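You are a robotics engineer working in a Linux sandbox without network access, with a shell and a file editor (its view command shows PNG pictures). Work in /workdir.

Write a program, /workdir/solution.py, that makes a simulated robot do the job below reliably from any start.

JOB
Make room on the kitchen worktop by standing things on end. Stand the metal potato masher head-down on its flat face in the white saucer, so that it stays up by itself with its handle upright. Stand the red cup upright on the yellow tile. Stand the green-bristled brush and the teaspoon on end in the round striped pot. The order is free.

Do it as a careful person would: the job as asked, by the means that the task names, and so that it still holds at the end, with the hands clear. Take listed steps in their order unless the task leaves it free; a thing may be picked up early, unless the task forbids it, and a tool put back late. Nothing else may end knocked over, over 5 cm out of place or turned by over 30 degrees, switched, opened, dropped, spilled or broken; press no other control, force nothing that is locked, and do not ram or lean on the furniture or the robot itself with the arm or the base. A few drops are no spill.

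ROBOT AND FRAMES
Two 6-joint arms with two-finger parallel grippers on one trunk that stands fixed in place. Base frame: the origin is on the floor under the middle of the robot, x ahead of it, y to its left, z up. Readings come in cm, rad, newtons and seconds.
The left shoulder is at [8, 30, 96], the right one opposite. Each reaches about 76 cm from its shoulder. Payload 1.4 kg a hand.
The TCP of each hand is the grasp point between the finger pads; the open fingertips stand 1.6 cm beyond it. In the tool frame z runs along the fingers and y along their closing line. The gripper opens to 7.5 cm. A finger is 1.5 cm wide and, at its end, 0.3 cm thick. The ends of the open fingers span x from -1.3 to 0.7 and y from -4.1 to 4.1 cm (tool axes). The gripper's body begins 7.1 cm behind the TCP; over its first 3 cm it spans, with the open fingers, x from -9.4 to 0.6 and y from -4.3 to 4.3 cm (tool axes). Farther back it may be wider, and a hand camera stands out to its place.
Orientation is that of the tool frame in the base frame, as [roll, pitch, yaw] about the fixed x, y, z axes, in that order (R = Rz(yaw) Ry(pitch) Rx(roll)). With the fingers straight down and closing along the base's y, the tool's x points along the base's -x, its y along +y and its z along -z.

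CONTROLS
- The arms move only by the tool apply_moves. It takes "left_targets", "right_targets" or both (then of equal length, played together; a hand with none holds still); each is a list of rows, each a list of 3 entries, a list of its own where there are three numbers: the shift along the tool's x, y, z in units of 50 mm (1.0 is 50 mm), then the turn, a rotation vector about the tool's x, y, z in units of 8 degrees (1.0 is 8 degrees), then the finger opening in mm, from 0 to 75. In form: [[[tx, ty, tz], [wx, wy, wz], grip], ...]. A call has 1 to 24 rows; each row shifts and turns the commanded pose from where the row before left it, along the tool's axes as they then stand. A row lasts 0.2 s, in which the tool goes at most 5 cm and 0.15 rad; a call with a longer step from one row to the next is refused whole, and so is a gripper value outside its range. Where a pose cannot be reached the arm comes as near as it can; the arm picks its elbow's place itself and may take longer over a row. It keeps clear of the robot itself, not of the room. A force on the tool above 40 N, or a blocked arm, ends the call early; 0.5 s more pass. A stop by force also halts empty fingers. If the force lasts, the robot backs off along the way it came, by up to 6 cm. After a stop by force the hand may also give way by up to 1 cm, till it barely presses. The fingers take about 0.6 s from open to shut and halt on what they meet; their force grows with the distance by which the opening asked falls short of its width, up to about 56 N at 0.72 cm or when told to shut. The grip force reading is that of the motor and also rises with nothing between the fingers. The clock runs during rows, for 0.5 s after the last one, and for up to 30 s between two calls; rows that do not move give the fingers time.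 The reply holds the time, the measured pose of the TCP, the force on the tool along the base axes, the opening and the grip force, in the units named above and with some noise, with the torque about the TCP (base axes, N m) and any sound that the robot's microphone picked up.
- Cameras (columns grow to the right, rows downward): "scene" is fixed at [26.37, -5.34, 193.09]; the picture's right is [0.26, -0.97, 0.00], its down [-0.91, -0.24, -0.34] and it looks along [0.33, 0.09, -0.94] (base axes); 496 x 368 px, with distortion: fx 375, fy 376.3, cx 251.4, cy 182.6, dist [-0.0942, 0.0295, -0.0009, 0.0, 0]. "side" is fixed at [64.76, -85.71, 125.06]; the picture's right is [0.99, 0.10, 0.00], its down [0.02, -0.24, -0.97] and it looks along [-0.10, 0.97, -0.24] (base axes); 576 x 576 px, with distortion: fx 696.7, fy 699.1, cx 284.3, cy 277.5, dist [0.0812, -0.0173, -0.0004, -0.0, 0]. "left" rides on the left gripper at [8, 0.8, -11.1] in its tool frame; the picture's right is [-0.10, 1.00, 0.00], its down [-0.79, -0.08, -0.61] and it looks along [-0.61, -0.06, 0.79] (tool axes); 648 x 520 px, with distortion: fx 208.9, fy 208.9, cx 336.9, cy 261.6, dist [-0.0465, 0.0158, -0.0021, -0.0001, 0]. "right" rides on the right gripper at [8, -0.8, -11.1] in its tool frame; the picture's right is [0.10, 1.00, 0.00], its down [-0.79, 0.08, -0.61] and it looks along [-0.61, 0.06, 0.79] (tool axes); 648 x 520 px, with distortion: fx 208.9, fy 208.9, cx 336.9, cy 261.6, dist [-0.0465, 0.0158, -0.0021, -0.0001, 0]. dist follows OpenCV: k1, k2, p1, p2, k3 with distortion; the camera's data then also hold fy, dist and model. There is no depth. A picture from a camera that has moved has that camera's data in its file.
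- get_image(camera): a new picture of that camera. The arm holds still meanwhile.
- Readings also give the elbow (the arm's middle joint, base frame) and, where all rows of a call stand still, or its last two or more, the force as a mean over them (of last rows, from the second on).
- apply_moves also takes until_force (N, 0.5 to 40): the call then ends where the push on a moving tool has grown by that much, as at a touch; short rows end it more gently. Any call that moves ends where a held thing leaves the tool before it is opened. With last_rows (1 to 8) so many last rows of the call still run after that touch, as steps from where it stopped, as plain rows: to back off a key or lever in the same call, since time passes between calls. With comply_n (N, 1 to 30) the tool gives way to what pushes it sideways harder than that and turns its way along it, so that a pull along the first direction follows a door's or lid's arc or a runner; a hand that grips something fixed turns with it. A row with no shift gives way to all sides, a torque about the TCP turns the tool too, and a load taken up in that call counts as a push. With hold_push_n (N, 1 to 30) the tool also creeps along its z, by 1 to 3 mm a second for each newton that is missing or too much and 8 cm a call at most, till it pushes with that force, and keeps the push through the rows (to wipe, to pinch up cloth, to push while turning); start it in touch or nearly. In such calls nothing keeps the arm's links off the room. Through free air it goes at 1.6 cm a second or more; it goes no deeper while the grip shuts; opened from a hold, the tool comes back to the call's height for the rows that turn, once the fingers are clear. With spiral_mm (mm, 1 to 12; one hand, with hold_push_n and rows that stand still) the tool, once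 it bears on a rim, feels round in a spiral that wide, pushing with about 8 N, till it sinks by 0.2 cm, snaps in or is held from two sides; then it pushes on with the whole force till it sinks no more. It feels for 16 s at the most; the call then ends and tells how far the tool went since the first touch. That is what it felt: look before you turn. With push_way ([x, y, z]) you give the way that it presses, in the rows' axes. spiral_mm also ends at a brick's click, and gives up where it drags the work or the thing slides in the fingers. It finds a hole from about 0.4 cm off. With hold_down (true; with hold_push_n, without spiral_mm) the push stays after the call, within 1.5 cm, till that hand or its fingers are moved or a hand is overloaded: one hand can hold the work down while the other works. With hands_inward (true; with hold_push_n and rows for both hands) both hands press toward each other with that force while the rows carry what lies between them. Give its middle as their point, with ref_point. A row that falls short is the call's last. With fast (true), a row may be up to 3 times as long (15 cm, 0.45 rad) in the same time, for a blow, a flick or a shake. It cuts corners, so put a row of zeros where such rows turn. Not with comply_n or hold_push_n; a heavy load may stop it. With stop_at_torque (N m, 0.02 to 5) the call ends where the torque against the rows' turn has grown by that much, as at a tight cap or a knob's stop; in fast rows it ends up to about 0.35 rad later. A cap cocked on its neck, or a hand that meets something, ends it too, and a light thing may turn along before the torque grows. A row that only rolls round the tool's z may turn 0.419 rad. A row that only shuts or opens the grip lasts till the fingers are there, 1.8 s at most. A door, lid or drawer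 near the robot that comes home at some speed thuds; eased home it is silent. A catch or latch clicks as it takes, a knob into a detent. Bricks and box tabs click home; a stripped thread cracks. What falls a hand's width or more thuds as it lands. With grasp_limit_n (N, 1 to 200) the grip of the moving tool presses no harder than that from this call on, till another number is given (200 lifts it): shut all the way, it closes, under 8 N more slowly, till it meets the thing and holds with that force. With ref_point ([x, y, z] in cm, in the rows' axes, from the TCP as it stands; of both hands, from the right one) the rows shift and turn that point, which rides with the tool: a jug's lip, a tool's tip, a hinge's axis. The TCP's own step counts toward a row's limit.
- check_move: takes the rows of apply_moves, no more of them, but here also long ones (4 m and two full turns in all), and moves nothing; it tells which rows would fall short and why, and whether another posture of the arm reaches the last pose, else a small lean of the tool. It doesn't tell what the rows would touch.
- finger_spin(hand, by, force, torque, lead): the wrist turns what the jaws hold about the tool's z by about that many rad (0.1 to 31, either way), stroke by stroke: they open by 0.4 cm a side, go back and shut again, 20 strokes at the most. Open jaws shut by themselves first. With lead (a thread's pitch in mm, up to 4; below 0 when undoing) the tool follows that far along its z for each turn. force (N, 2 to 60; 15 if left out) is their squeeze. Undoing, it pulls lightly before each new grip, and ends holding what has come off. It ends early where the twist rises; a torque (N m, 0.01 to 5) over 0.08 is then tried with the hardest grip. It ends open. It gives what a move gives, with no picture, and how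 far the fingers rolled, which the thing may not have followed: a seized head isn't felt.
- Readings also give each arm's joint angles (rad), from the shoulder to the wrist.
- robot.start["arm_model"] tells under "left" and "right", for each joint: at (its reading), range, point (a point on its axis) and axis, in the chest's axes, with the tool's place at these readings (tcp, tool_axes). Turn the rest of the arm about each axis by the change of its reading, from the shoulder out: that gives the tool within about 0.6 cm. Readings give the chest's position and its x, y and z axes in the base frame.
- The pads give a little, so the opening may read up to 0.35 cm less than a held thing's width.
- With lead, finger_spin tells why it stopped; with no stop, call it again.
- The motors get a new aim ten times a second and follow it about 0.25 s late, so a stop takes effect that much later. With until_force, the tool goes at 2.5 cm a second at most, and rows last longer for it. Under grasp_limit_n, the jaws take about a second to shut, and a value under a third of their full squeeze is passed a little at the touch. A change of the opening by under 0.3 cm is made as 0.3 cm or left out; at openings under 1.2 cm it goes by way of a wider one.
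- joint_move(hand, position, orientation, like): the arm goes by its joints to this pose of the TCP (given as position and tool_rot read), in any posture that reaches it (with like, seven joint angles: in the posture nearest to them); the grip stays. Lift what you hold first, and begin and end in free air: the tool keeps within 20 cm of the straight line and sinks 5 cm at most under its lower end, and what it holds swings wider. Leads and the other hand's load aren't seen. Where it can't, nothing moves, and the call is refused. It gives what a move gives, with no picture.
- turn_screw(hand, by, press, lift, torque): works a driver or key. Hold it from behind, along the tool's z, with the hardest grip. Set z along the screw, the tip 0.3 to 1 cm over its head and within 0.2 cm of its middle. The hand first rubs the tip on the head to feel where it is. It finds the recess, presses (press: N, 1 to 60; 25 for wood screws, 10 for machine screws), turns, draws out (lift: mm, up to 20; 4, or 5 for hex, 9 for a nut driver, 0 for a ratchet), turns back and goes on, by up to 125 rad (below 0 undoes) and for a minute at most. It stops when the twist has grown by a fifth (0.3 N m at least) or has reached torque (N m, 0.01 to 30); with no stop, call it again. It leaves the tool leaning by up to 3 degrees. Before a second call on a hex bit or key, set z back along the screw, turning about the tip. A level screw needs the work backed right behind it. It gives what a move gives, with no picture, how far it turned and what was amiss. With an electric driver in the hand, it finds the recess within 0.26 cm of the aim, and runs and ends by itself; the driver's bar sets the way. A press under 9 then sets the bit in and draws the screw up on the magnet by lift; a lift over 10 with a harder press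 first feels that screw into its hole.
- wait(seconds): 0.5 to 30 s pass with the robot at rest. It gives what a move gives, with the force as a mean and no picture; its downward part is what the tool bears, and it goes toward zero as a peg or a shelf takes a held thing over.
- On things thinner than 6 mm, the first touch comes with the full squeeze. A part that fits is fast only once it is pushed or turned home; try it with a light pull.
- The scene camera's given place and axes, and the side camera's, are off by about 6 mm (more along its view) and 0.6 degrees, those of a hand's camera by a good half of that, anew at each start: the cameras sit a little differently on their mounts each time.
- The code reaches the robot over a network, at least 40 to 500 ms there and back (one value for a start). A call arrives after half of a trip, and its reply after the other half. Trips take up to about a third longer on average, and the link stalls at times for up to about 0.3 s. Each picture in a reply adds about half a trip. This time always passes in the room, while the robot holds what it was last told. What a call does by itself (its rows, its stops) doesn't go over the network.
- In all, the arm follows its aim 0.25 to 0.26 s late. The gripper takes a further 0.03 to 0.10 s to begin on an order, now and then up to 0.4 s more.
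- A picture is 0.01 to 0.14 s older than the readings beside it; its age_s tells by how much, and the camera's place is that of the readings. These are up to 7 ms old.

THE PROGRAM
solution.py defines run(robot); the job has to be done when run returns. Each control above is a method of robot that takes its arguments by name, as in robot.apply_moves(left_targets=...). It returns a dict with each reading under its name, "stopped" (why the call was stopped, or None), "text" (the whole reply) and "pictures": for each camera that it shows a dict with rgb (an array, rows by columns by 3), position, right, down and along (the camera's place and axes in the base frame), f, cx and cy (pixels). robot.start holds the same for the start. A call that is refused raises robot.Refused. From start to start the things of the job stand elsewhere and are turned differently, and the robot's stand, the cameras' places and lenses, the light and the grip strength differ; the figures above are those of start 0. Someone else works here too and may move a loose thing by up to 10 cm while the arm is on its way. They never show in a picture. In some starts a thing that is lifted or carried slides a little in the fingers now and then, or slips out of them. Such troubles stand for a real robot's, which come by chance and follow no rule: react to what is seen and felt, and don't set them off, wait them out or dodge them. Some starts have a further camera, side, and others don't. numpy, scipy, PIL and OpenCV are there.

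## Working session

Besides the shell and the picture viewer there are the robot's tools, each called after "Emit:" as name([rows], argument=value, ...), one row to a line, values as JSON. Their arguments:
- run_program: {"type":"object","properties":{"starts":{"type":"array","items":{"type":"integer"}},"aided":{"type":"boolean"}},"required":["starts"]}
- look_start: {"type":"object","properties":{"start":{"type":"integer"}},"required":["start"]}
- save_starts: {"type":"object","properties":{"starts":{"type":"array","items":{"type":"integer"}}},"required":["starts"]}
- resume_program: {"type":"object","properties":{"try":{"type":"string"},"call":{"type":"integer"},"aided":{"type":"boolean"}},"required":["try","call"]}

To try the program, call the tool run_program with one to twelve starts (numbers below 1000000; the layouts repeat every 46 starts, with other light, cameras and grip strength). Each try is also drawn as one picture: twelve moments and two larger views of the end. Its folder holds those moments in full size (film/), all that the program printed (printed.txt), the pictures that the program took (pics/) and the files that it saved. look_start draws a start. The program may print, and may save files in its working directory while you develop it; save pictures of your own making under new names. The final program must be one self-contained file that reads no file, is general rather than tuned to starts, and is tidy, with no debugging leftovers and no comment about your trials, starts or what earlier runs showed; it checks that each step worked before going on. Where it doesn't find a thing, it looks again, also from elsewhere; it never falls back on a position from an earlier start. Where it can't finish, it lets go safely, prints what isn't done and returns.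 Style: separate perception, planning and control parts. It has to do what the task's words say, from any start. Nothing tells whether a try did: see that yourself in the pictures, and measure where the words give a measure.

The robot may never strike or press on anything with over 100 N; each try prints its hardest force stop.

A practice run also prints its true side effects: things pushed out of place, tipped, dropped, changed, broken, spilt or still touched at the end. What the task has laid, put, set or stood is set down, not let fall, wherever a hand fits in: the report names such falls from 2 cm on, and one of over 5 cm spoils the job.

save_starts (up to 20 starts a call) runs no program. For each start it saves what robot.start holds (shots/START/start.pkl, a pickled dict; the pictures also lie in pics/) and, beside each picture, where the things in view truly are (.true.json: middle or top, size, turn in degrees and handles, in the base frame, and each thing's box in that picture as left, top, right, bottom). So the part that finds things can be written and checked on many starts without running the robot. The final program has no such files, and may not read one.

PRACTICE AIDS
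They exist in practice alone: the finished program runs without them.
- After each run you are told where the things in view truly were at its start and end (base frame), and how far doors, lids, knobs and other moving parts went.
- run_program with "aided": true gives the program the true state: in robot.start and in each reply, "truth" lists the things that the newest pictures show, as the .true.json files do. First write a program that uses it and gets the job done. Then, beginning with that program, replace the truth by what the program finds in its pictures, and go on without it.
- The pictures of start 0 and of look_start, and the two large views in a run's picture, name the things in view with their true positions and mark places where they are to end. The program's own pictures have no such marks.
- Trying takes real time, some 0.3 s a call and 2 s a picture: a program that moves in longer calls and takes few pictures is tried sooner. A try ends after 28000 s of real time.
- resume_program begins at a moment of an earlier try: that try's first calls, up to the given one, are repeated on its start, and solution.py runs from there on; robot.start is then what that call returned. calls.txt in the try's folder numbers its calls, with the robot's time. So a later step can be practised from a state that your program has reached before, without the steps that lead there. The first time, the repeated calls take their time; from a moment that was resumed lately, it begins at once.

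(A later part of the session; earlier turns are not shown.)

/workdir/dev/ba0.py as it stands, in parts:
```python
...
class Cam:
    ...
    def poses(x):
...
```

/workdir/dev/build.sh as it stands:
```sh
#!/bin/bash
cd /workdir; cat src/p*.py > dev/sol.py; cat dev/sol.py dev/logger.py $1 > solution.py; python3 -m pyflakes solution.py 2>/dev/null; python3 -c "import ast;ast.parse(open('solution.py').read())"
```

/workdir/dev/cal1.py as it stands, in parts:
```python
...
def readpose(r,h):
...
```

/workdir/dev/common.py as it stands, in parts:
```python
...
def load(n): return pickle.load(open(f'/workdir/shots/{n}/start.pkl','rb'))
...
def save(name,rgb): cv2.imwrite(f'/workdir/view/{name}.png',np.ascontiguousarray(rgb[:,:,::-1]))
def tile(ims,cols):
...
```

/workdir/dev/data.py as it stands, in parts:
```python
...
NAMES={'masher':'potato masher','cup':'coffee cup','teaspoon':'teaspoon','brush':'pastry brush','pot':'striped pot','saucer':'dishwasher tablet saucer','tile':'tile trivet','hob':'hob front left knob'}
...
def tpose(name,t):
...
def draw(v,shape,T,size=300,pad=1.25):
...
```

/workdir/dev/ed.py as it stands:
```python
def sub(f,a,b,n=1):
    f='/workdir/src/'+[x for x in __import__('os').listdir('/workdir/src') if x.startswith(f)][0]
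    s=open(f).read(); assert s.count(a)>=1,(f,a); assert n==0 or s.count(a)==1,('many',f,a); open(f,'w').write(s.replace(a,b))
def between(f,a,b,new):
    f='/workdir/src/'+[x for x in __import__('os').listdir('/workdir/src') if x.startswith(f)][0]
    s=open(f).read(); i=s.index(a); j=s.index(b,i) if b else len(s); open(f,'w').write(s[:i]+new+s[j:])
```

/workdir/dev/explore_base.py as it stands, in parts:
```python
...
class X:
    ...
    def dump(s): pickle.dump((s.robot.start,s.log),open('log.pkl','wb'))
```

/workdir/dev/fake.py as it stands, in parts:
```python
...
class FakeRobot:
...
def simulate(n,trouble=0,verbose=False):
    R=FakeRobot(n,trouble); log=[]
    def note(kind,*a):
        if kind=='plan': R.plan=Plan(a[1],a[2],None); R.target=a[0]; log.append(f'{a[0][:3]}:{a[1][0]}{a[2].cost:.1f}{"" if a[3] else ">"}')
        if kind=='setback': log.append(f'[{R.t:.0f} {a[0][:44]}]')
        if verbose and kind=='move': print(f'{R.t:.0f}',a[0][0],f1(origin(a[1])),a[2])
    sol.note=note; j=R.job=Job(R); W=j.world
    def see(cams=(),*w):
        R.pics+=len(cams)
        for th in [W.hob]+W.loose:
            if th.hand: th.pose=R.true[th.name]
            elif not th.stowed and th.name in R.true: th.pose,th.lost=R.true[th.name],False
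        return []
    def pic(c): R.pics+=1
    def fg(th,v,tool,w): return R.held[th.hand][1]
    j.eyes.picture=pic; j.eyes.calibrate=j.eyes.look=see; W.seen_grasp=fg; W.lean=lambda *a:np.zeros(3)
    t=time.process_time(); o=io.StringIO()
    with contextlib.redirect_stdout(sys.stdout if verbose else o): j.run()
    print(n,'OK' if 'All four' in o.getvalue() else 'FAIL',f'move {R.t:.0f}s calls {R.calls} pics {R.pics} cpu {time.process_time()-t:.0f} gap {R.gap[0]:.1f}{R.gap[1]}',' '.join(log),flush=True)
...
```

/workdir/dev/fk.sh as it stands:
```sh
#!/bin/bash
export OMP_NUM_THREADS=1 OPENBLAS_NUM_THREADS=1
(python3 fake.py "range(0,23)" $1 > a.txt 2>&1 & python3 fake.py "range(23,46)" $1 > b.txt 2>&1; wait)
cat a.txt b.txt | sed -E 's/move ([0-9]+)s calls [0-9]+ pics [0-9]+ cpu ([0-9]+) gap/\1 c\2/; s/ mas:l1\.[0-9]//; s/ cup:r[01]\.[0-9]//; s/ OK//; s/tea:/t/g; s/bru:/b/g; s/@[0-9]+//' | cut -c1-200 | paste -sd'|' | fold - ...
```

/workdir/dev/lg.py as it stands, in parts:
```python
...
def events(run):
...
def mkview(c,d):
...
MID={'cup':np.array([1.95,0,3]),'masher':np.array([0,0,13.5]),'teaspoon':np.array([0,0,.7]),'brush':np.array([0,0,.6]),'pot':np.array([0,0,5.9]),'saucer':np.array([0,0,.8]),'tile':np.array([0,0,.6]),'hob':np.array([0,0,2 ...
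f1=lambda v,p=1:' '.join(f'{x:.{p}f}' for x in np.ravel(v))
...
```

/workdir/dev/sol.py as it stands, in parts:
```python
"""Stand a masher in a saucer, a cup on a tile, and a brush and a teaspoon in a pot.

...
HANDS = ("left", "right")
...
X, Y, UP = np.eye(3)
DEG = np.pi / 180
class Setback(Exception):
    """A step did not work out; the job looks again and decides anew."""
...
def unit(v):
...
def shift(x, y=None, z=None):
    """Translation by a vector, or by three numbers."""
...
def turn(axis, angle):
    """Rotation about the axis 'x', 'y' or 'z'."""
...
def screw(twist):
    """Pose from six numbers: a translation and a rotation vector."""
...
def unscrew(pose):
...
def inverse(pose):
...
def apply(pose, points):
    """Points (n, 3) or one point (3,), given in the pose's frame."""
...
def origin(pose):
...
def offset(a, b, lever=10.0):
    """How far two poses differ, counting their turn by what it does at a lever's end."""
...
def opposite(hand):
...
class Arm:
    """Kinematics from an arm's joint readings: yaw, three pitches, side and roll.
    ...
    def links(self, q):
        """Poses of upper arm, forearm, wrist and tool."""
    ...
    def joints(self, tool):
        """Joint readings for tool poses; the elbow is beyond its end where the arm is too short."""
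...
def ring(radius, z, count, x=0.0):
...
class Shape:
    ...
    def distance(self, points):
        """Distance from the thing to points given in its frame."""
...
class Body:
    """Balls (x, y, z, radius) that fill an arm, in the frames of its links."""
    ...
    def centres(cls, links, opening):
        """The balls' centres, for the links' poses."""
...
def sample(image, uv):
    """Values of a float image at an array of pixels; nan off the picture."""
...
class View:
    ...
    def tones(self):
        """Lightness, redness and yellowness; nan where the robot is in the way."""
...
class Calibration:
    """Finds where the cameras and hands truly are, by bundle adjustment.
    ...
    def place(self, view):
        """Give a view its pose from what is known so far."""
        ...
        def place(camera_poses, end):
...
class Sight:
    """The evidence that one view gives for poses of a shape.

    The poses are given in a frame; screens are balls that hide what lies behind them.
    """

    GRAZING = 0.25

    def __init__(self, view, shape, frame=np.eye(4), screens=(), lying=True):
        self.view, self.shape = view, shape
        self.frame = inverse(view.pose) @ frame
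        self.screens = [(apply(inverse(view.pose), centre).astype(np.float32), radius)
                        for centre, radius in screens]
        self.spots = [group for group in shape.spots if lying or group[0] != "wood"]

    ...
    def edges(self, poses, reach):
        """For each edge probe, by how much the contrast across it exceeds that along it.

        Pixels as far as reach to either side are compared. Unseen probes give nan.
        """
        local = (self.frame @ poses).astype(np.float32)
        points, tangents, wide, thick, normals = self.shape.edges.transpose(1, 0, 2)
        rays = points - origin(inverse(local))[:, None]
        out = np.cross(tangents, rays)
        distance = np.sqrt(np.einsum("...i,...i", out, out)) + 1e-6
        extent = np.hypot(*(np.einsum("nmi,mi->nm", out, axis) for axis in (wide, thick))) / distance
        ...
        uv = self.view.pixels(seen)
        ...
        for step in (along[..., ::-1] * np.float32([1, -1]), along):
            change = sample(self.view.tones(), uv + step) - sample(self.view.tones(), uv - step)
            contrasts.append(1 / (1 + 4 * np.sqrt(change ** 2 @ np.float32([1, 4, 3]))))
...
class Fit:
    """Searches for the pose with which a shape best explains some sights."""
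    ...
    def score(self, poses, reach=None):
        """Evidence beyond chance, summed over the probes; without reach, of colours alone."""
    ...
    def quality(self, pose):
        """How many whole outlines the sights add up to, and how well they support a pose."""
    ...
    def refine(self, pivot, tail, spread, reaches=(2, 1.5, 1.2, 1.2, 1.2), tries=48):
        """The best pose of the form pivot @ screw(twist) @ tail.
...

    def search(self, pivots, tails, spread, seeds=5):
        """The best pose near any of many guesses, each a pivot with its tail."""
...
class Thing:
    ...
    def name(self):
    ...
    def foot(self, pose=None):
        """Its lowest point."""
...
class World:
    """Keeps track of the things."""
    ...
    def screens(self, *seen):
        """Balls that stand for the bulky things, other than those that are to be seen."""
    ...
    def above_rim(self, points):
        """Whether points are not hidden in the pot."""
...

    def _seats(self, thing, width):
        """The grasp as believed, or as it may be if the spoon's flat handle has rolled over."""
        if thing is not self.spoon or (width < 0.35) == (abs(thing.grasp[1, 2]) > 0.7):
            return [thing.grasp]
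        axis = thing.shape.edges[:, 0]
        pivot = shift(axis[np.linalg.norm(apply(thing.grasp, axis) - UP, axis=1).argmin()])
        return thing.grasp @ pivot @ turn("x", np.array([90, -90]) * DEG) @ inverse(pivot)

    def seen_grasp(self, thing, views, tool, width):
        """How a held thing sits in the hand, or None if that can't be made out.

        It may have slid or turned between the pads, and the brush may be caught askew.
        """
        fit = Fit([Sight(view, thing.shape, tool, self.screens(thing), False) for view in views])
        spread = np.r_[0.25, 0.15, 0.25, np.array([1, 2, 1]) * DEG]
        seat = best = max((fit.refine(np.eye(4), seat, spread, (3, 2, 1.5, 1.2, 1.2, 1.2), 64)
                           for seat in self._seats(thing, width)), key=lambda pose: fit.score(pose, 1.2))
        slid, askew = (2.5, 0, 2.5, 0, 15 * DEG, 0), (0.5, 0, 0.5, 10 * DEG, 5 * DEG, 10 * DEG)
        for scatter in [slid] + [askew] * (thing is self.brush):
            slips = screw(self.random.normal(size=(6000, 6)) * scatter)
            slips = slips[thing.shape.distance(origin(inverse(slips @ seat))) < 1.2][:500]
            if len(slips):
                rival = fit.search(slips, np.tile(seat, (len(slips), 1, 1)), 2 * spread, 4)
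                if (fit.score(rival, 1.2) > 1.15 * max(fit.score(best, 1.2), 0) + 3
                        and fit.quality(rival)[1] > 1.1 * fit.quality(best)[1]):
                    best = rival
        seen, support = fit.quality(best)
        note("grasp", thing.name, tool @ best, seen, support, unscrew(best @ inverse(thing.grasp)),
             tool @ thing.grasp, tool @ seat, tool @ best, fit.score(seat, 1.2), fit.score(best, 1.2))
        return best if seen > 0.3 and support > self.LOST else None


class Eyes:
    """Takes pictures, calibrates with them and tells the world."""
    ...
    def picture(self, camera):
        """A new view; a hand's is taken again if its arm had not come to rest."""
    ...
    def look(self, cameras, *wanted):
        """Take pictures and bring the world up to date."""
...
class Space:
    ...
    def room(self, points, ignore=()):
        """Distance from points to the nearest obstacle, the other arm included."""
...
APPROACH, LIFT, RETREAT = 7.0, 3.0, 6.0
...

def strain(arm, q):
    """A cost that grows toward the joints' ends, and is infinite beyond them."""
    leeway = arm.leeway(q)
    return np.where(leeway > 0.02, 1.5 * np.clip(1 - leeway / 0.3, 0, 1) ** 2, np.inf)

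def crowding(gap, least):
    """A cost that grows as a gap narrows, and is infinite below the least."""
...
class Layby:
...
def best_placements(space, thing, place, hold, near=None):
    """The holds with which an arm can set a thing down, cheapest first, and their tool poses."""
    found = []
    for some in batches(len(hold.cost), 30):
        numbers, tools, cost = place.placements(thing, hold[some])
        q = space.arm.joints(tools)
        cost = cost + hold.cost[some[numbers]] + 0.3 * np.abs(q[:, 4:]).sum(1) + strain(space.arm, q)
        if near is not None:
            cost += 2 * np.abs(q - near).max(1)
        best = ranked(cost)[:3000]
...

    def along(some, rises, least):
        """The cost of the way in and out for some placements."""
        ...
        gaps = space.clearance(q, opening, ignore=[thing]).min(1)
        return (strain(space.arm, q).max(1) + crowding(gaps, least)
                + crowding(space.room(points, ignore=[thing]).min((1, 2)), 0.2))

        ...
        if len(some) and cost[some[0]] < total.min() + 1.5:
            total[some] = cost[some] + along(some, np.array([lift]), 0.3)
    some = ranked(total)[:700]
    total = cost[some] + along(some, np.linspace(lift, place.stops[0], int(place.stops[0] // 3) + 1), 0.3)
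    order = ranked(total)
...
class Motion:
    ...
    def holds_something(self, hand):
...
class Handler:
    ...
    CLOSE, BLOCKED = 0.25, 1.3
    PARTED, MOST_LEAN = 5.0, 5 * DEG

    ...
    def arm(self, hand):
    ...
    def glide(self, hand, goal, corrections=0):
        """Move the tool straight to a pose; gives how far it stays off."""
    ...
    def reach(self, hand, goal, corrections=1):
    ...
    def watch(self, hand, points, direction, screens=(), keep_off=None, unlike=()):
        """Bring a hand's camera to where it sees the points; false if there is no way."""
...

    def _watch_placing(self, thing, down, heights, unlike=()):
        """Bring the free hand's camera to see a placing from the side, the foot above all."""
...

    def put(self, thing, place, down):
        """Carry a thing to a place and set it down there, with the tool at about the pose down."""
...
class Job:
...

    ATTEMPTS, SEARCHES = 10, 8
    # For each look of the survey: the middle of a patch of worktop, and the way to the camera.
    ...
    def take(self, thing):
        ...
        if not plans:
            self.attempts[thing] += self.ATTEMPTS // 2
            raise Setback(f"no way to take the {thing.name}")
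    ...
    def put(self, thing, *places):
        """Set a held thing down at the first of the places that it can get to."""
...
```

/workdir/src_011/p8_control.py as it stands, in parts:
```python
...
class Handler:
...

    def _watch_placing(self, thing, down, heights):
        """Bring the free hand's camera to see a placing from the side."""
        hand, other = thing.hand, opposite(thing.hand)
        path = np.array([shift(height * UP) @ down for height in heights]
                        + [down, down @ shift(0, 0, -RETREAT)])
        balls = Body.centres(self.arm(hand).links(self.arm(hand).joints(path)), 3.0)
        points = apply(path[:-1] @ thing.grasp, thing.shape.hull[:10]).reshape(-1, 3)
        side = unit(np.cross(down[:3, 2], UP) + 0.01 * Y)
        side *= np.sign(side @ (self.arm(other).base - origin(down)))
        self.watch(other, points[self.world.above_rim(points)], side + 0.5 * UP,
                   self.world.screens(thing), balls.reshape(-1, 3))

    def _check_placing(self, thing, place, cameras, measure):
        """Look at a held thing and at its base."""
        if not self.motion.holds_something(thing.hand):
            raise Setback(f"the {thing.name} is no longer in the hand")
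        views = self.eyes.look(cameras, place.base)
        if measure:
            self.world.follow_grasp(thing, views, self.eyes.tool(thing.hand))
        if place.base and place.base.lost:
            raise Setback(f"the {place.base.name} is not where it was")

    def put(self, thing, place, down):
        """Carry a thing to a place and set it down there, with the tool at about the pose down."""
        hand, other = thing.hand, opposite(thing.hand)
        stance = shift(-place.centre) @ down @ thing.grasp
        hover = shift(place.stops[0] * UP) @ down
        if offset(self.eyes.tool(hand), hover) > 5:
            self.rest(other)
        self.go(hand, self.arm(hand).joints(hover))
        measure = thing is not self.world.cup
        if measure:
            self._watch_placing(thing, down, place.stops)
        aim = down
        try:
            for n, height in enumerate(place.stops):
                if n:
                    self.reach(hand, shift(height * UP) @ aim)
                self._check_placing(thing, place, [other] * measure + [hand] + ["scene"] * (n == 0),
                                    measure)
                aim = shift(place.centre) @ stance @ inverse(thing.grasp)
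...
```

```bash
cd /workdir/dev; export OMP_NUM_THREADS=1 OPENBLAS_NUM_THREADS=1; cat > gd.py <<'E'
"""collect the grasp measurements of the logs into one small file"""
from lg import *
out=[]
for run in sys.argv[1:]:
    V=[];T={};t=0;last={};held=None
    for kind,cpu,a in events(run):
        if kind=='move': V=[]; wd={h:a[3][h+'_grip_width'] for h in HANDS}; t=a[3]['time']; last={h:readpose(a[3],h) for h in HANDS}
        if kind=='cal': arms={h:Arm(h,a[0][Calibration.SPAN[h]][:12]) for h in HANDS}
        if kind=='gripped': held=a[1]
        if kind=='picture':
            V.append((a[0],a[1]))
            for e in a[2] or []:
                if 'centre' in e: T[e['name']]=e
        if kind=='grasp' and T:
            tool=arms[held].tool(Arm(held).joints(last[held]))
            out.append(dict(run=run[:3]+run[9:],t=t,name=a[0],V=V,tool=tool,was=inverse(tool)@a[5],old=inverse(tool)@a[1],T=dict(T),w=wd[held],hand=held))
pickle.dump(out,open('gd.pkl','wb')); print(len(out))
E
python3 gd.py 011_start{52,47,46,57,68,90} 009_start{0,1,4,8,11}; cat > t.py <<'E'
from lg import *
import sol
sol.note=lambda *a:None
rng=np.random.default_rng(0); ims=[]
for d in pickle.load(open('gd.pkl','rb')):
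    if d['name']!='teaspoon': continue
    W=World(); th=W.spoon; W.pot.pose=tpose('pot',d['T'][NAMES['pot']]); W.pot.lost=False; th.grasp=d['was']; tool=d['tool']
    VV=[mkview(*x) for x in d['V'] if x[0]!='scene']; fit=Fit([Sight(v,th.shape,tool,W.screens(th),False) for v in VV])
    spread=np.r_[0.25,0.15,0.25,np.array([1,2,1])*DEG]; R=[]
    axis=th.shape.edges[:,0]; pv=shift(axis[np.linalg.norm(apply(th.grasp,axis)-UP,axis=1).argmin()])
    for roll in (0,90,180,270):
        seat=th.grasp@pv@turn('x',roll*DEG)@inverse(pv)
        S=screw(rng.normal(size=(3000,6))*[1,.15,1,1.5*DEG,8*DEG,1.5*DEG])@seat
        sc=fit.score(S,2); B=[fit.refine(np.eye(4),S[n],spread,(2,1.5,1.2,1.2),64) for n in np.argsort(-sc)[:10]]
        s=fit.score(np.array(B),1.2); R.append((s.max(),roll,B[s.argmax()]))
    R.sort(key=lambda r:-r[0]); e=lambda P:f1(apply(tool@P,MID['teaspoon'])-d['T']['teaspoon']['centre'])
    print(d['run'],f"{d['t']:.0f} w{d['w']}",' | '.join(f"r{r[1]} {r[0]:.0f} {fit.quality(r[2])[1]:.2f} {e(r[2])}" for r in R[:3]))
    for v in VV:
        try: im=draw(v,th.shape,tool@R[0][2],size=200,pad=1.3)
        except ValueError: continue
        cv2.putText(im,f"{d['run']} {d['t']:.0f}",(2,12),0,.42,(255,255,0),1); ims.append(im)
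save('gv',tile(ims[:48],8))
E
python3 t.py
```

```text
72
01152 230 w0.8 r0 14 0.23 0.1 0.3 0.4 | r180 10 0.19 -0.2 0.7 0.6 | r270 7 0.14 1.7 -1.9 0.2
01152 237 w0.8 r0 11 0.27 0.4 0.3 0.4 | r180 10 0.20 1.8 -2.5 -1.8 | r90 8 0.20 0.0 0.2 0.7
01147 277 w0.78 r270 9 0.19 0.1 0.5 -0.6 | r0 8 0.15 0.3 -1.7 0.1 | r90 8 0.17 -0.0 0.2 -0.0
01147 285 w0.76 r180 10 0.24 0.2 0.1 -0.3 | r0 9 0.22 0.2 0.6 0.6 | r270 7 0.20 0.3 0.7 -2.6
01146 185 w0.6 r180 6 0.25 0.5 -0.1 0.6 | r0 5 0.18 0.3 0.1 -0.3 | r270 3 0.13 0.1 -0.5 -0.3
01146 237 w0.81 r0 14 0.22 0.4 -0.0 0.2 | r180 10 0.17 0.0 0.2 0.3 | r90 9 0.17 0.1 -0.1 1.9
01146 244 w0.81 r0 13 0.20 0.5 0.1 0.1 | r180 12 0.19 0.6 -0.5 0.1 | r270 8 0.15 -0.2 -0.3 0.8
01146 251 w0.81 r0 13 0.26 0.2 -0.0 0.2 | r180 12 0.24 0.1 0.2 0.0 | r270 10 0.23 -0.5 -0.7 -2.0
01157 210 w0.12 r90 10 0.19 0.1 -0.2 0.1 | r270 10 0.20 0.3 -0.5 0.1 | r0 10 0.18 0.5 0.2 -0.4
01157 307 w0.12 r270 15 0.24 0.5 -0.1 -0.0 | r90 10 0.19 -0.0 0.8 0.7 | r0 9 0.17 -0.4 1.1 -0.8
01157 314 w0.12 r270 12 0.26 0.3 0.1 -0.1 | r0 10 0.23 0.1 1.5 -0.1 | r90 10 0.22 -0.7 2.1 0.3
01168 198 w0.17 r90 17 0.28 0.3 0.0 -0.3 | r270 9 0.18 0.1 -0.7 -0.2 | r180 8 0.17 -0.1 -0.7 0.5
01168 203 w0.17 r90 12 0.26 0.2 0.3 -0.1 | r270 10 0.23 -0.2 -0.7 -0.2 | r0 8 0.18 0.8 -0.9 2.1
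01190 249 w0.82 r0 10 0.16 1.6 -0.9 -0.6 | r180 7 0.14 0.6 -0.2 1.1 | r90 6 0.14 1.3 -0.9 0.7
01190 259 w0.82 r180 10 0.21 0.9 -0.7 -0.3 | r0 8 0.19 1.0 -0.8 -0.2 | r270 8 0.19 1.2 -0.3 1.0
0090 215 w2.74 r0 12 0.19 1.7 2.3 0.5 | r180 3 0.11 -1.9 2.7 2.0 | r90 2 0.09 0.5 3.6 -0.4
0090 223 w2.74 r0 12 0.25 0.6 -0.0 -0.1 | r90 7 0.17 0.6 -0.5 2.1 | r270 4 0.13 0.9 -0.7 -2.1
0091 236 w0.97 r270 12 0.22 0.3 -0.1 -2.8 | r0 12 0.21 0.4 0.8 -1.9 | r90 11 0.21 -0.6 1.0 -2.8
0091 243 w0.97 r270 9 0.21 0.4 0.2 -1.4 | r0 9 0.23 0.1 0.7 -0.6 | r90 9 0.22 -0.5 0.8 -0.6
0094 240 w0.8 r0 13 0.20 0.1 0.3 0.2 | r180 12 0.18 2.5 -0.5 -0.7 | r270 9 0.16 2.6 -0.4 -0.8
0094 249 w0.8 r0 13 0.30 0.0 0.3 -0.8 | r180 13 0.29 -0.5 0.4 -0.8 | r90 8 0.19 -0.3 0.4 -0.0
0098 265 w0.82 r0 17 0.27 0.3 -0.1 -0.0 | r180 16 0.28 -0.3 -0.2 0.1 | r90 12 0.23 -0.1 -0.2 -0.4
0098 278 w0.82 r0 15 0.33 0.2 0.2 0.2 | r180 14 0.32 -0.3 0.2 0.3 | r270 11 0.24 0.1 0.6 1.0
00911 217 w2.66 r0 12 0.22 -0.1 -0.2 0.8 | r90 6 0.42 -3.8 -2.4 -0.7 | r180 6 0.19 -0.5 -2.3 2.1
```

View /workdir/view/gv.png

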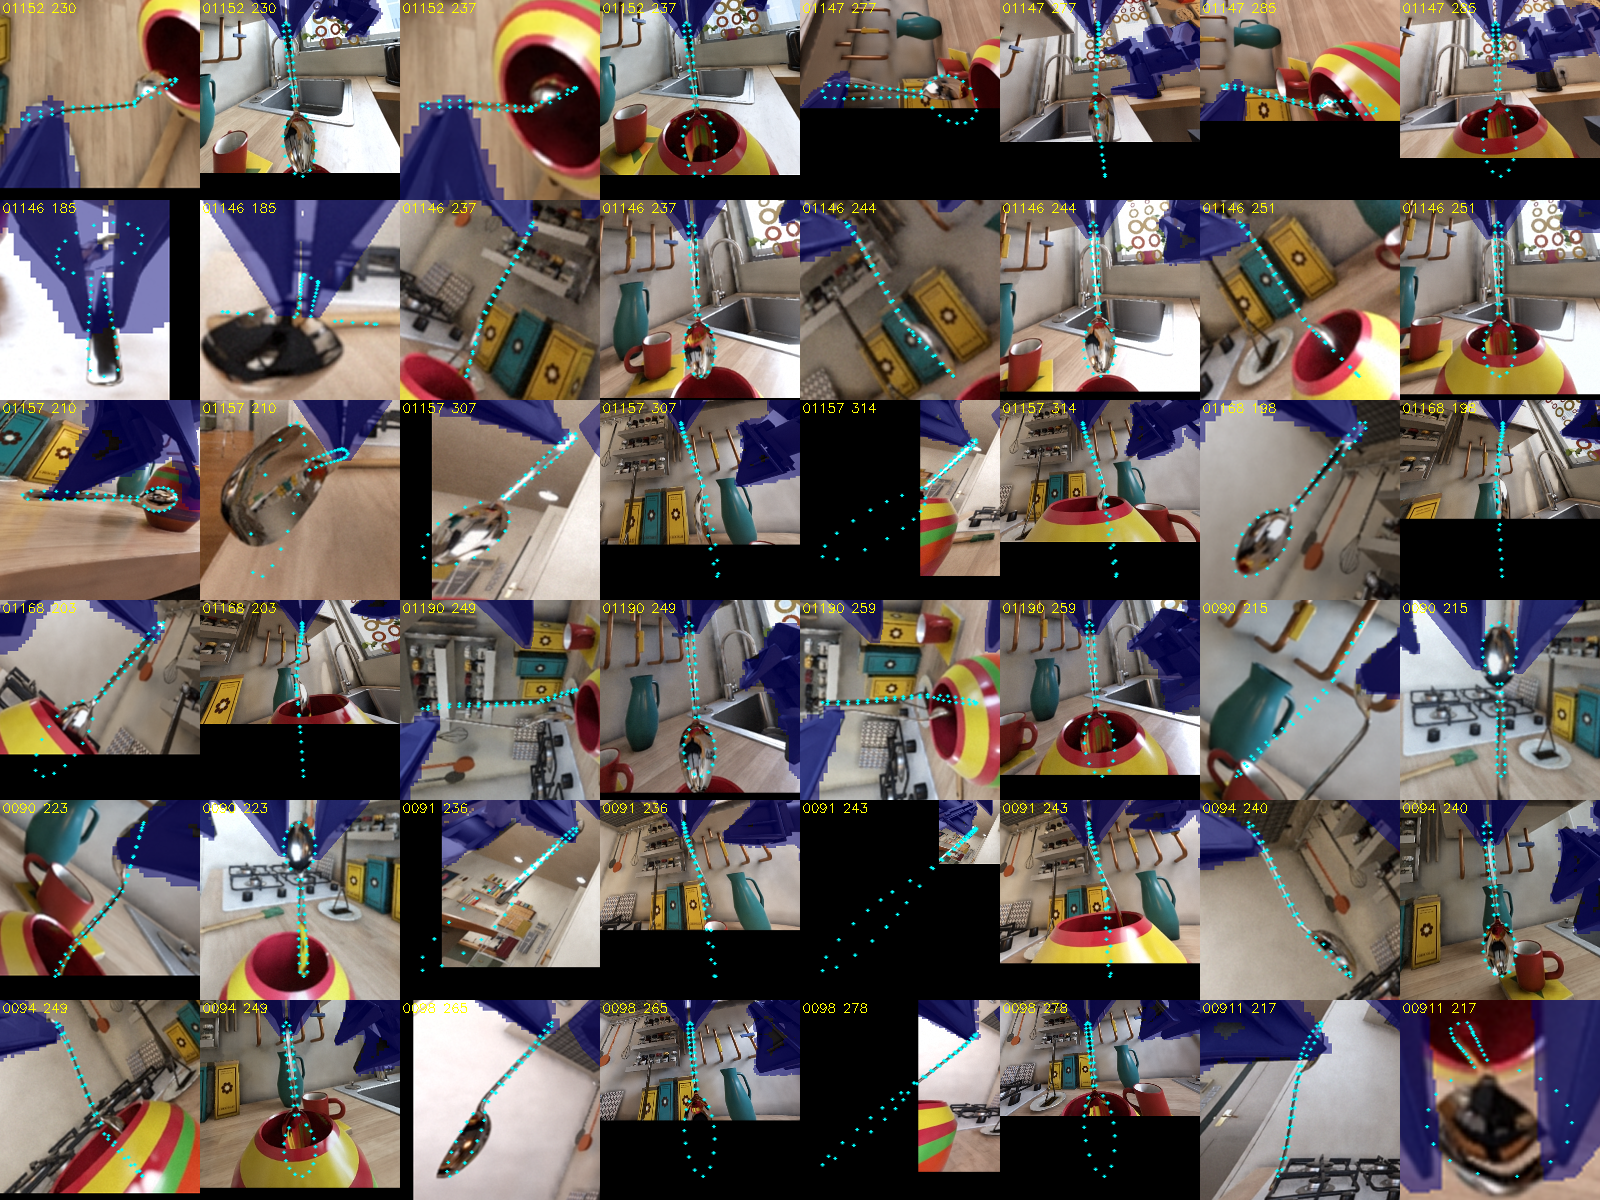

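```bash
cd /workdir/dev; export OMP_NUM_THREADS=1 OPENBLAS_NUM_THREADS=1; cat > e.py <<'E'
from ed import *
sub('p5','''    The poses are given in a frame; screens are balls that hide what lies behind them.
    """''','''    The poses are given in a frame; screens are balls that hide what lies behind them.
    Edges that also show in a backdrop, a view from the same place, do not count.
    """''')
sub('p5','''screens=(), lying=True):
        self.view, self.shape = view, shape
''','''screens=(), lying=True, backdrop=None):
        self.view, self.shape = view, shape
        self.tones = view.tones() if backdrop is None else view.tones() - backdrop.tones()
''')
sub('p5','change = sample(self.view.tones(), uv + step) - sample(self.view.tones(), uv - step)','change = sample(self.tones, uv + step) - sample(self.tones, uv - step)')
between('p6','    def _seats','class Eyes','''    def _seats(self, thing, width):
        """The grasp as believed, or as it may be if the spoon's flat handle has rolled over."""
        if thing is not self.spoon or (width < 0.35) == (abs(thing.grasp[1, 2]) > 0.7):
            return thing.grasp[None]
        axis = thing.shape.edges[:, 0]
        pivot = shift(axis[np.linalg.norm(apply(thing.grasp, axis) - UP, axis=1).argmin()])
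        return thing.grasp @ pivot @ turn("x", np.array([90, -90]) * DEG) @ inverse(pivot)

    def follow_grasp(self, thing, views, backdrop, tool, width):
        """Measure how a held thing sits in the hand.

        It may have slid or turned between the pads, and the brush may be caught askew.
        """
        fit = Fit([Sight(view, thing.shape, tool, self.screens(thing), False,
                         backdrop if view.camera == backdrop.camera else None) for view in views])
        spread = np.r_[0.25, 0.15, 0.25, np.array([1, 2, 1]) * DEG]
        slid, askew = (2.5, 0.1, 1.5, DEG, 15 * DEG, DEG), (0.5, 0.2, 0.5, 10 * DEG, 5 * DEG, 10 * DEG)
        seats, best = self._seats(thing, width), None
        for scatter in [1.5 * spread, slid] + [askew] * (thing is self.brush):
            guesses = (screw(self.random.normal(size=(3000, 1, 6)) * scatter) @ seats).reshape(-1, 4, 4)
            between = thing.shape.distance(apply(inverse(guesses), 0.5 * UP)) < 1.5
            rival = fit.best_near(guesses[between | (thing.shape.name == "")], spread)
            if best is None or fit.score(rival, 1.2) > 1.15 * max(fit.score(best, 1.2), 0) + 3:
                best = rival
        seen, support = fit.quality(best)
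        note("grasp", thing.name, tool @ best, seen, support, unscrew(best @ inverse(thing.grasp)),
             tool @ thing.grasp, tool @ seats[0], tool @ best, fit.score(seats[0], 1.2), fit.score(best, 1.2))
        if seen > 0.3 and support > self.LOST:
            thing.grasp = best


''')
sub('p6','''            between = thing.shape.distance(apply(inverse(guesses), 0.5 * UP)) < 1.5
            rival = fit.best_near(guesses[between | (thing.shape.name == "")], spread)
''','''            loose = thing.shape.distance(apply(inverse(guesses), 0.5 * UP))
            rival = fit.best_near(guesses[loose < loose.min() + 1.2], spread)
''')
sub('p5','''    def search(self, pivots''','''    def best_near(self, poses, spread, seeds=6):
        """The best pose near any of many guesses that lie close together."""
        found = np.array([self.refine(np.eye(4), poses[n], spread, (2, 1.5, 1.2, 1.2), 64)
                          for n in np.argsort(-self.score(poses, 2))[:seeds]])
        return found[self.score(found, 1.2).argmax()]

    def search(self, pivots''')
between('p8','    def _watch_placing','    def put(','''    def _watch_placing(self, thing, down, heights):
        """Bring the free hand's camera to see a placing from the side, the foot above all.

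        Gives its picture of the background, taken with the thing drawn back.
        """
        hand, other = thing.hand, opposite(thing.hand)
        path = np.array([shift(height * UP) @ down for height in (*heights, 0)])
        back = path @ shift(0, 0, -RETREAT)
        balls = Body.centres(self.arm(hand).links(self.arm(hand).joints(np.r_[path, back])), 3.0)
        points = apply(path @ thing.grasp, thing.shape.hull[:10]).reshape(-1, 3)
        points = np.r_[points[self.world.above_rim(points)],
                       ring(3.5, 0, 10)[0] + thing.foot(path[0] @ thing.grasp)]
        side = unit(np.cross(down[:3, 2], UP) + 0.01 * Y)
        side *= np.sign(side @ (self.arm(other).base - origin(down)))
        self.watch(other, points, side + 0.5 * UP, self.world.screens(thing), balls.reshape(-1, 3))
        self.glide(hand, path[0] @ shift(0, 0, -self.ASIDE))
        backdrop = self.eyes.picture(other)
        self.glide(hand, path[0])
        return backdrop

    def _check_placing(self, thing, place, cameras, backdrop):
        """Look at a held thing and at its base."""
        hand = thing.hand
        if not self.motion.holds_something(hand):
            raise Setback(f"the {thing.name} is no longer in the hand")
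        views = self.eyes.look(cameras, place.base)
        if backdrop:
            self.world.follow_grasp(thing, views[:2], backdrop, self.eyes.tool(hand), self.motion.width[hand])
        if place.base and place.base.lost:
            raise Setback(f"the {place.base.name} is not where it was")

    def _line_up(self, thing, place, down):
        """Bring a held thing down stop by stop over its place; gives the tool's pose for the end."""
        hand = thing.hand
        stance = shift(-place.centre) @ down @ thing.grasp
        aim, cameras, backdrop = down, [hand], None
        if thing is not self.world.cup:
            cameras, backdrop = [opposite(hand), hand], self._watch_placing(thing, down, place.stops)
        for n, height in enumerate(place.stops):
            if n:
                self.reach(hand, shift(height * UP) @ aim)
            self._check_placing(thing, place, cameras + ["scene"] * (n == 0), backdrop)
            aim = shift(place.centre) @ stance @ inverse(thing.grasp)
            if offset(aim, down) > 2.2:
                raise Setback(f"the {thing.name} or its place has shifted")
            self.reach(hand, shift(height * UP) @ aim, 1 + (n == 0))
        return aim

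''')
sub('p8','PARTED, MOST_LEAN = 5.0, 5 * DEG','ASIDE, PARTED, MOST_LEAN = 4.0, 5.0, 5 * DEG')
E
python3 e.py; bash build.sh
sed -i "s/    def fg(th,v,tool,w): return R.held\[th.hand\]\[1\]/    def fg(th,*a): th.grasp=R.held[th.hand][1]/; s/W.seen_grasp=fg/W.follow_grasp=fg/; s/    def pic(c): R.pics+=1/    def pic(c): R.pics+=1; return 1/" fake.py
cat > fg.py <<'E'
from lg import *
import sol
sol.note=lambda *a:None
class B: camera='x'
for d in pickle.load(open('gd.pkl','rb')):
    if d['name'][0] not in sys.argv[1]: continue
    W=World(); th={x.name:x for x in W.loose}[d['name']]; W.pot.pose=tpose('pot',d['T'][NAMES['pot']]); W.pot.lost=False; th.grasp=d['was']; tool=d['tool']
    VV=[mkview(*x) for x in d['V'] if x[0]!='scene']; c=time.process_time()
    W.follow_grasp(th,VV[-2:],mkview(*d['B']) if 'B' in d else B,tool,d['w']); c=time.process_time()-c
    e=lambda P:f1(apply(tool@P,MID[th.name])-d['T'][NAMES[th.name]]['centre'])
    a,b=[np.linalg.norm(apply(tool@P,MID[th.name])-d['T'][NAMES[th.name]]['centre']) for P in(d['old'],th.grasp)]
    if max(a,b)>.8: print(d['run'],f"{d['t']:.0f}",th.name[0],'was',e(d['was']),'old',e(d['old']),'new',e(th.grasp),f'{c:.1f}s')
E
python3 fg.py mtb & python3 fake.py "(44,11,1)"; wait
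```

```text
44 OK move 311s calls 127 pics 70 cpu 8 gap 0.4r@157 mas:l1.6 cup:r7.3 tea:l3.5 bru:l6.4> bru:l2.3
11 OK move 305s calls 126 pics 70 cpu 5 gap 0.0l@191 mas:l1.5 cup:r0.4 tea:l9.0> tea:r2.9 bru:l3.8
1 OK move 300s calls 128 pics 60 cpu 7 gap -0.2l@226 mas:l1.5 cup:l9.3 tea:l7.4 bru:l4.7
MB 591
01152 108 m was 0.1 0.2 -0.1 old 0.2 0.3 5.8 new 0.3 0.2 6.7 0.3s
01152 496 b was 0.3 -1.5 0.4 old 0.1 -1.2 0.4 new 0.2 0.2 0.2 0.3s
01152 504 b was 0.2 -1.4 0.4 old 0.2 -1.5 0.2 new 0.3 0.2 -0.0 0.3s
01147 285 t was 0.1 -0.0 0.3 old 0.1 0.5 0.2 new 0.2 0.6 0.6 0.1s
01146 237 t was 0.0 -0.1 1.4 old 0.4 -0.2 0.1 new 0.1 -0.1 1.2 0.1s
01157 210 t was 0.6 0.4 -0.6 old 0.6 0.5 -0.5 new 0.3 -0.3 0.1 0.2s
01157 307 t was 0.1 0.6 0.4 old 0.1 1.2 0.6 new 0.5 -0.2 -0.1 0.2s
01157 314 t was 0.0 1.3 0.5 old 0.1 1.2 0.2 new 0.6 0.3 1.5 0.2s
01168 198 t was 0.5 -0.8 -0.0 old 0.4 -0.9 0.2 new 0.2 -0.1 -0.2 0.2s
01168 203 t was 0.4 -0.8 0.1 old 0.4 -0.7 0.2 new 0.1 0.1 -0.1 0.2s
01168 244 b was -0.6 -0.6 0.3 old -0.6 -0.6 0.2 new 0.1 0.4 0.1 0.3s
0091 236 t was 0.4 0.6 -2.8 old 0.5 0.8 -2.1 new 0.7 0.3 -1.9 0.1s
0091 243 t was 0.4 0.8 -2.0 old -0.0 0.9 -2.1 new -0.1 1.0 -1.4 0.1s
00911 217 t was 0.4 0.2 0.6 old -0.0 -0.4 0.8 new -0.1 0.2 0.7 0.2s
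00911 305 b was 0.3 0.1 0.2 old 0.3 0.1 0.1 new 0.4 0.1 0.7 0.4s
```

```bash
cd /workdir/dev; export OMP_NUM_THREADS=1 OPENBLAS_NUM_THREADS=1; cat > e.py <<'E'
from ed import *
sub('p7','''def strain(arm, q):
    """A cost that grows toward the joints' ends, and is infinite beyond them."""
    leeway = arm.leeway(q)
    return np.where(leeway > 0.02,''','''def strain(arm, q, least=0.02):
    """A cost that grows toward the joints' ends, and is infinite below the least leeway."""
    leeway = arm.leeway(q)
    return np.where(leeway > least,''')
sub('p7','''    """The holds with which an arm can set a thing down, cheapest first, and their tool poses."""
    found = []
''','''    """The holds with which an arm can set a thing down, cheapest first, and their tool poses.

    An arm that holds it already, in the posture near, makes do with narrower margins.
    """
    leeway, gap = (0.02, 0.3) if near is None else (-0.02, 0)
    found = []
''')
sub('p7','''0.3 * np.abs(q[:, 4:]).sum(1) + strain(space.arm, q)
''','''0.3 * np.abs(q[:, 4:]).sum(1)
        cost += strain(space.arm, q, leeway)
''')
sub('p7','def along(some, rises, least):','def along(some, rises):')
sub('p7','''        return (strain(space.arm, q).max(1) + crowding(gaps, least)
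                + crowding(space.room(points, ignore=[thing]).min((1, 2)), 0.2))''','''        return (strain(space.arm, q, leeway).max(1) + crowding(gaps, gap)
                + crowding(space.room(points, ignore=[thing]).min((1, 2)), gap - 0.1))''')
sub('p7','along(some, np.array([lift]), 0.3)','along(some, np.array([lift]))')
sub('p7','int(place.stops[0] // 3) + 1), 0.3)','int(place.stops[0] // 3) + 1))')
sub('p9','ATTEMPTS, SEARCHES = 10, 8','ATTEMPTS, SEARCHES = 14, 8')
sub('p9','self.attempts[thing] += self.ATTEMPTS // 2','self.attempts[thing] += 2')
E
python3 e.py; bash build.sh; time bash fk.sh
```

```text
0 317 c7 -0.9r tr10.3> tr3.7 bl6.5|1 300 c7 -0.2l cup:l9.3 tl7.4 bl4.7|2 364 c6 0.8r tl6.3> tr2.5 bl6.2> bl2.3|3 269 c4 0.6l tl5.7 bl3.4|4 326 c5 0.7l tl2.8 bl6.8> bl2.1|5 291 c4 0.1l tl4.3 bl2.9|6 328 c6 0.8l tl2.3 bl8.0> bl2.6|7 327 c5 0.8l tr7.7> tl2.9 bl4.6|8 290 c4 0.6l tl3.3 bl2.2|9 283 c4 0.3l tl4.0 bl4.1|10 277 c3 0.0l tl4.8 bl1.9|11 305 c5 0.0l tl9.0> tr2.9 bl3.8|12 279 c3 0.3l tl3.4 bl4.7|13 278 c4 0.8l tl2.8 bl3.8|14 269 c4 0.4l tl4.3 bl5.3|15 276 c3 0.3l tl3.6 bl2.4|16 286 c3 0.0l tl3.2 bl4.9|17 279 c3 0.6l tl4.4 br2.4|18 285 c3 0.4l tl4.4 bl3.9|19 277 c3 0.5l tl4.9 bl4.3|20 270 c3 -0.0l tl3.3 bl4.1|21 313 c5 0.0l tr7.4> tl2.6 bl3.6|22 328 c5 0.0l tl4.9 bl9.3> bl1.4|MB 785|23 280 c5 0.3l tl4.4 bl8.2|24 271 c4 0.2l tl2.6 bl3.1|25 278 c5 -0.3l tl2.6 bl5.7|26 284 c4 -0.3l tl3.2 bl4.7|27 264 c3 -0.0l tl2.8 bl1.7|28 333 c5 0.0r tr8.2> tr2.3 bl3.7|29 333 c5 0.7l tr7.8> tr2.4 bl1.6|30 277 c4 0.2l tl5.4 bl4.1|31 321 c6 0.8l tl2.3 bl6.1> bl2.7|32 262 c4 -0.3l tl2.6 bl3.1|33 342 c5 0.5l tl3.4 bl5.4> bl1.4|34 282 c4 -0.3l tl3.5 bl2.4|35 281 c5 0.2l tl3.8 bl5.6|36 286 c4 -0.2r tl2.5 bl2.2|37 277 c4 0.2r tl3.5 bl1.7|38 271 c5 -0.4l tl4.7 bl6.7|39 292 c3 0.1l tl3.7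 bl4.5|40 298 c4 -0.3l tl3.5 bl3.4|41 306 c5 0.6r tl3.3 bl5.4> bl1.4|42 273 c4 0.1r tl6.0 bl3.5|43 279 c5 0.6l tl5.3 bl5.2|44 315 c7 0.4r cup:r7.3 tl3.5 bl6.4> bl2.3|45 285 c4 0.3l tl2.8 bl4.1|MB 787
real	1m51.225s
user	3m22.322s
sys	0m13.105s
```

```bash
cd /workdir/dev; export OMP_NUM_THREADS=1 OPENBLAS_NUM_THREADS=1; python3 fake.py "(1,)"; python3 fake.py "(0,)"; python3 fake.py "(22,)"; tail -qn1 ../runs/011*/printed.txt; free -m; bash fk.sh 1 | tr '|' '\n' | grep -E "FAIL|no way|can't|no free|Error|Trace" | cut -c1-260
```

```text
1 OK move 300s calls 128 pics 60 cpu 6 gap -0.2l@226 mas:l1.5 cup:l9.3 tea:l7.4 bru:l4.7
MB 536
0 OK move 317s calls 132 pics 70 cpu 6 gap -0.9r@6 mas:l1.6 cup:r1.0 tea:r10.3> tea:r3.7 bru:l6.5
MB 549
22 OK move 328s calls 137 pics 70 cpu 5 gap 0.0l@183 mas:l1.5 cup:r1.0 tea:l4.9 bru:l9.3> bru:l1.4
MB 537
cpu 24 MB 419 wall 616
cpu 31 MB 411 wall 821
cpu 40 MB 429 wall 930
cpu 28 MB 415 wall 782
cpu 22 MB 414 wall 600
cpu 22 MB 423 wall 640
               total        used        free      shared  buff/cache   available
Mem:            3984         335        3273          13         597        3649
Swap:              0           0           0
9 FAIL 248 c4 0.3l [97 the left arm was stopped: left the tool] [108 no way to take the masher] [108 no way to take the masher] [108 no way to take the masher] [108 no way to take the masher] [108 no 
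12 FAIL 350 c7 0.3l [127 no way to take the masher] [140 no way to take the masher] [140 no way to take the masher] [140 no way to take the masher] [140 no way to take the masher] tl3.4 [189 the left 
15 FAIL 276 c8 -0.1l tl3.6 [193 the left arm was stopped: left the tool] [201 no way to take the teaspoon] [201 no way to take the teaspoon] [201 no way to take the teaspoon] [201 no way to take the t
16 FAIL 331 c8 0.0l tl3.2 [188 the left arm was stopped: left the tool] tl8.0> tl3.6 [263 the left arm was stopped: left the tool] [271 no way to take the teaspoon] [271 no way to take the teaspoon] [
28 FAIL 391 c7 0.0r [126 no way to take the masher] [138 no way to take the masher] [138 no way to take the masher] [138 no way to take the masher] [138 no way to take the masher] [153 the right arm w
31 FAIL 291 c9 0.8l tl2.3 bl6.1> bl2.7 [284 the left arm was stopped: left the tool] [291 no way to take the brush] [291 no way to take the brush] [291 no way to take the brush] [291 no way to take th
34 480 c7 -0.2l [98 the left arm was stopped: left the tool] mas:l14.3> [151 the masher or its place has shifted] mas:l3.4 [207 the left arm was stopped: left the tool] [216 no way to take the masher]
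41 FAIL 331 c11 0.7l [145 the right arm was stopped: left the tool] [154 no way to take the cup] [154 no way to take the cup] [154 no way to take the cup] [154 no way to take the cup] [154 no way to t
45 FAIL 287 c4 0.3l [117 the left arm was stopped: left the tool] [133 no way to take the masher] [133 no way to take the masher] [133 no way to take the masher] [133 no way to take the masher] [133 n
```

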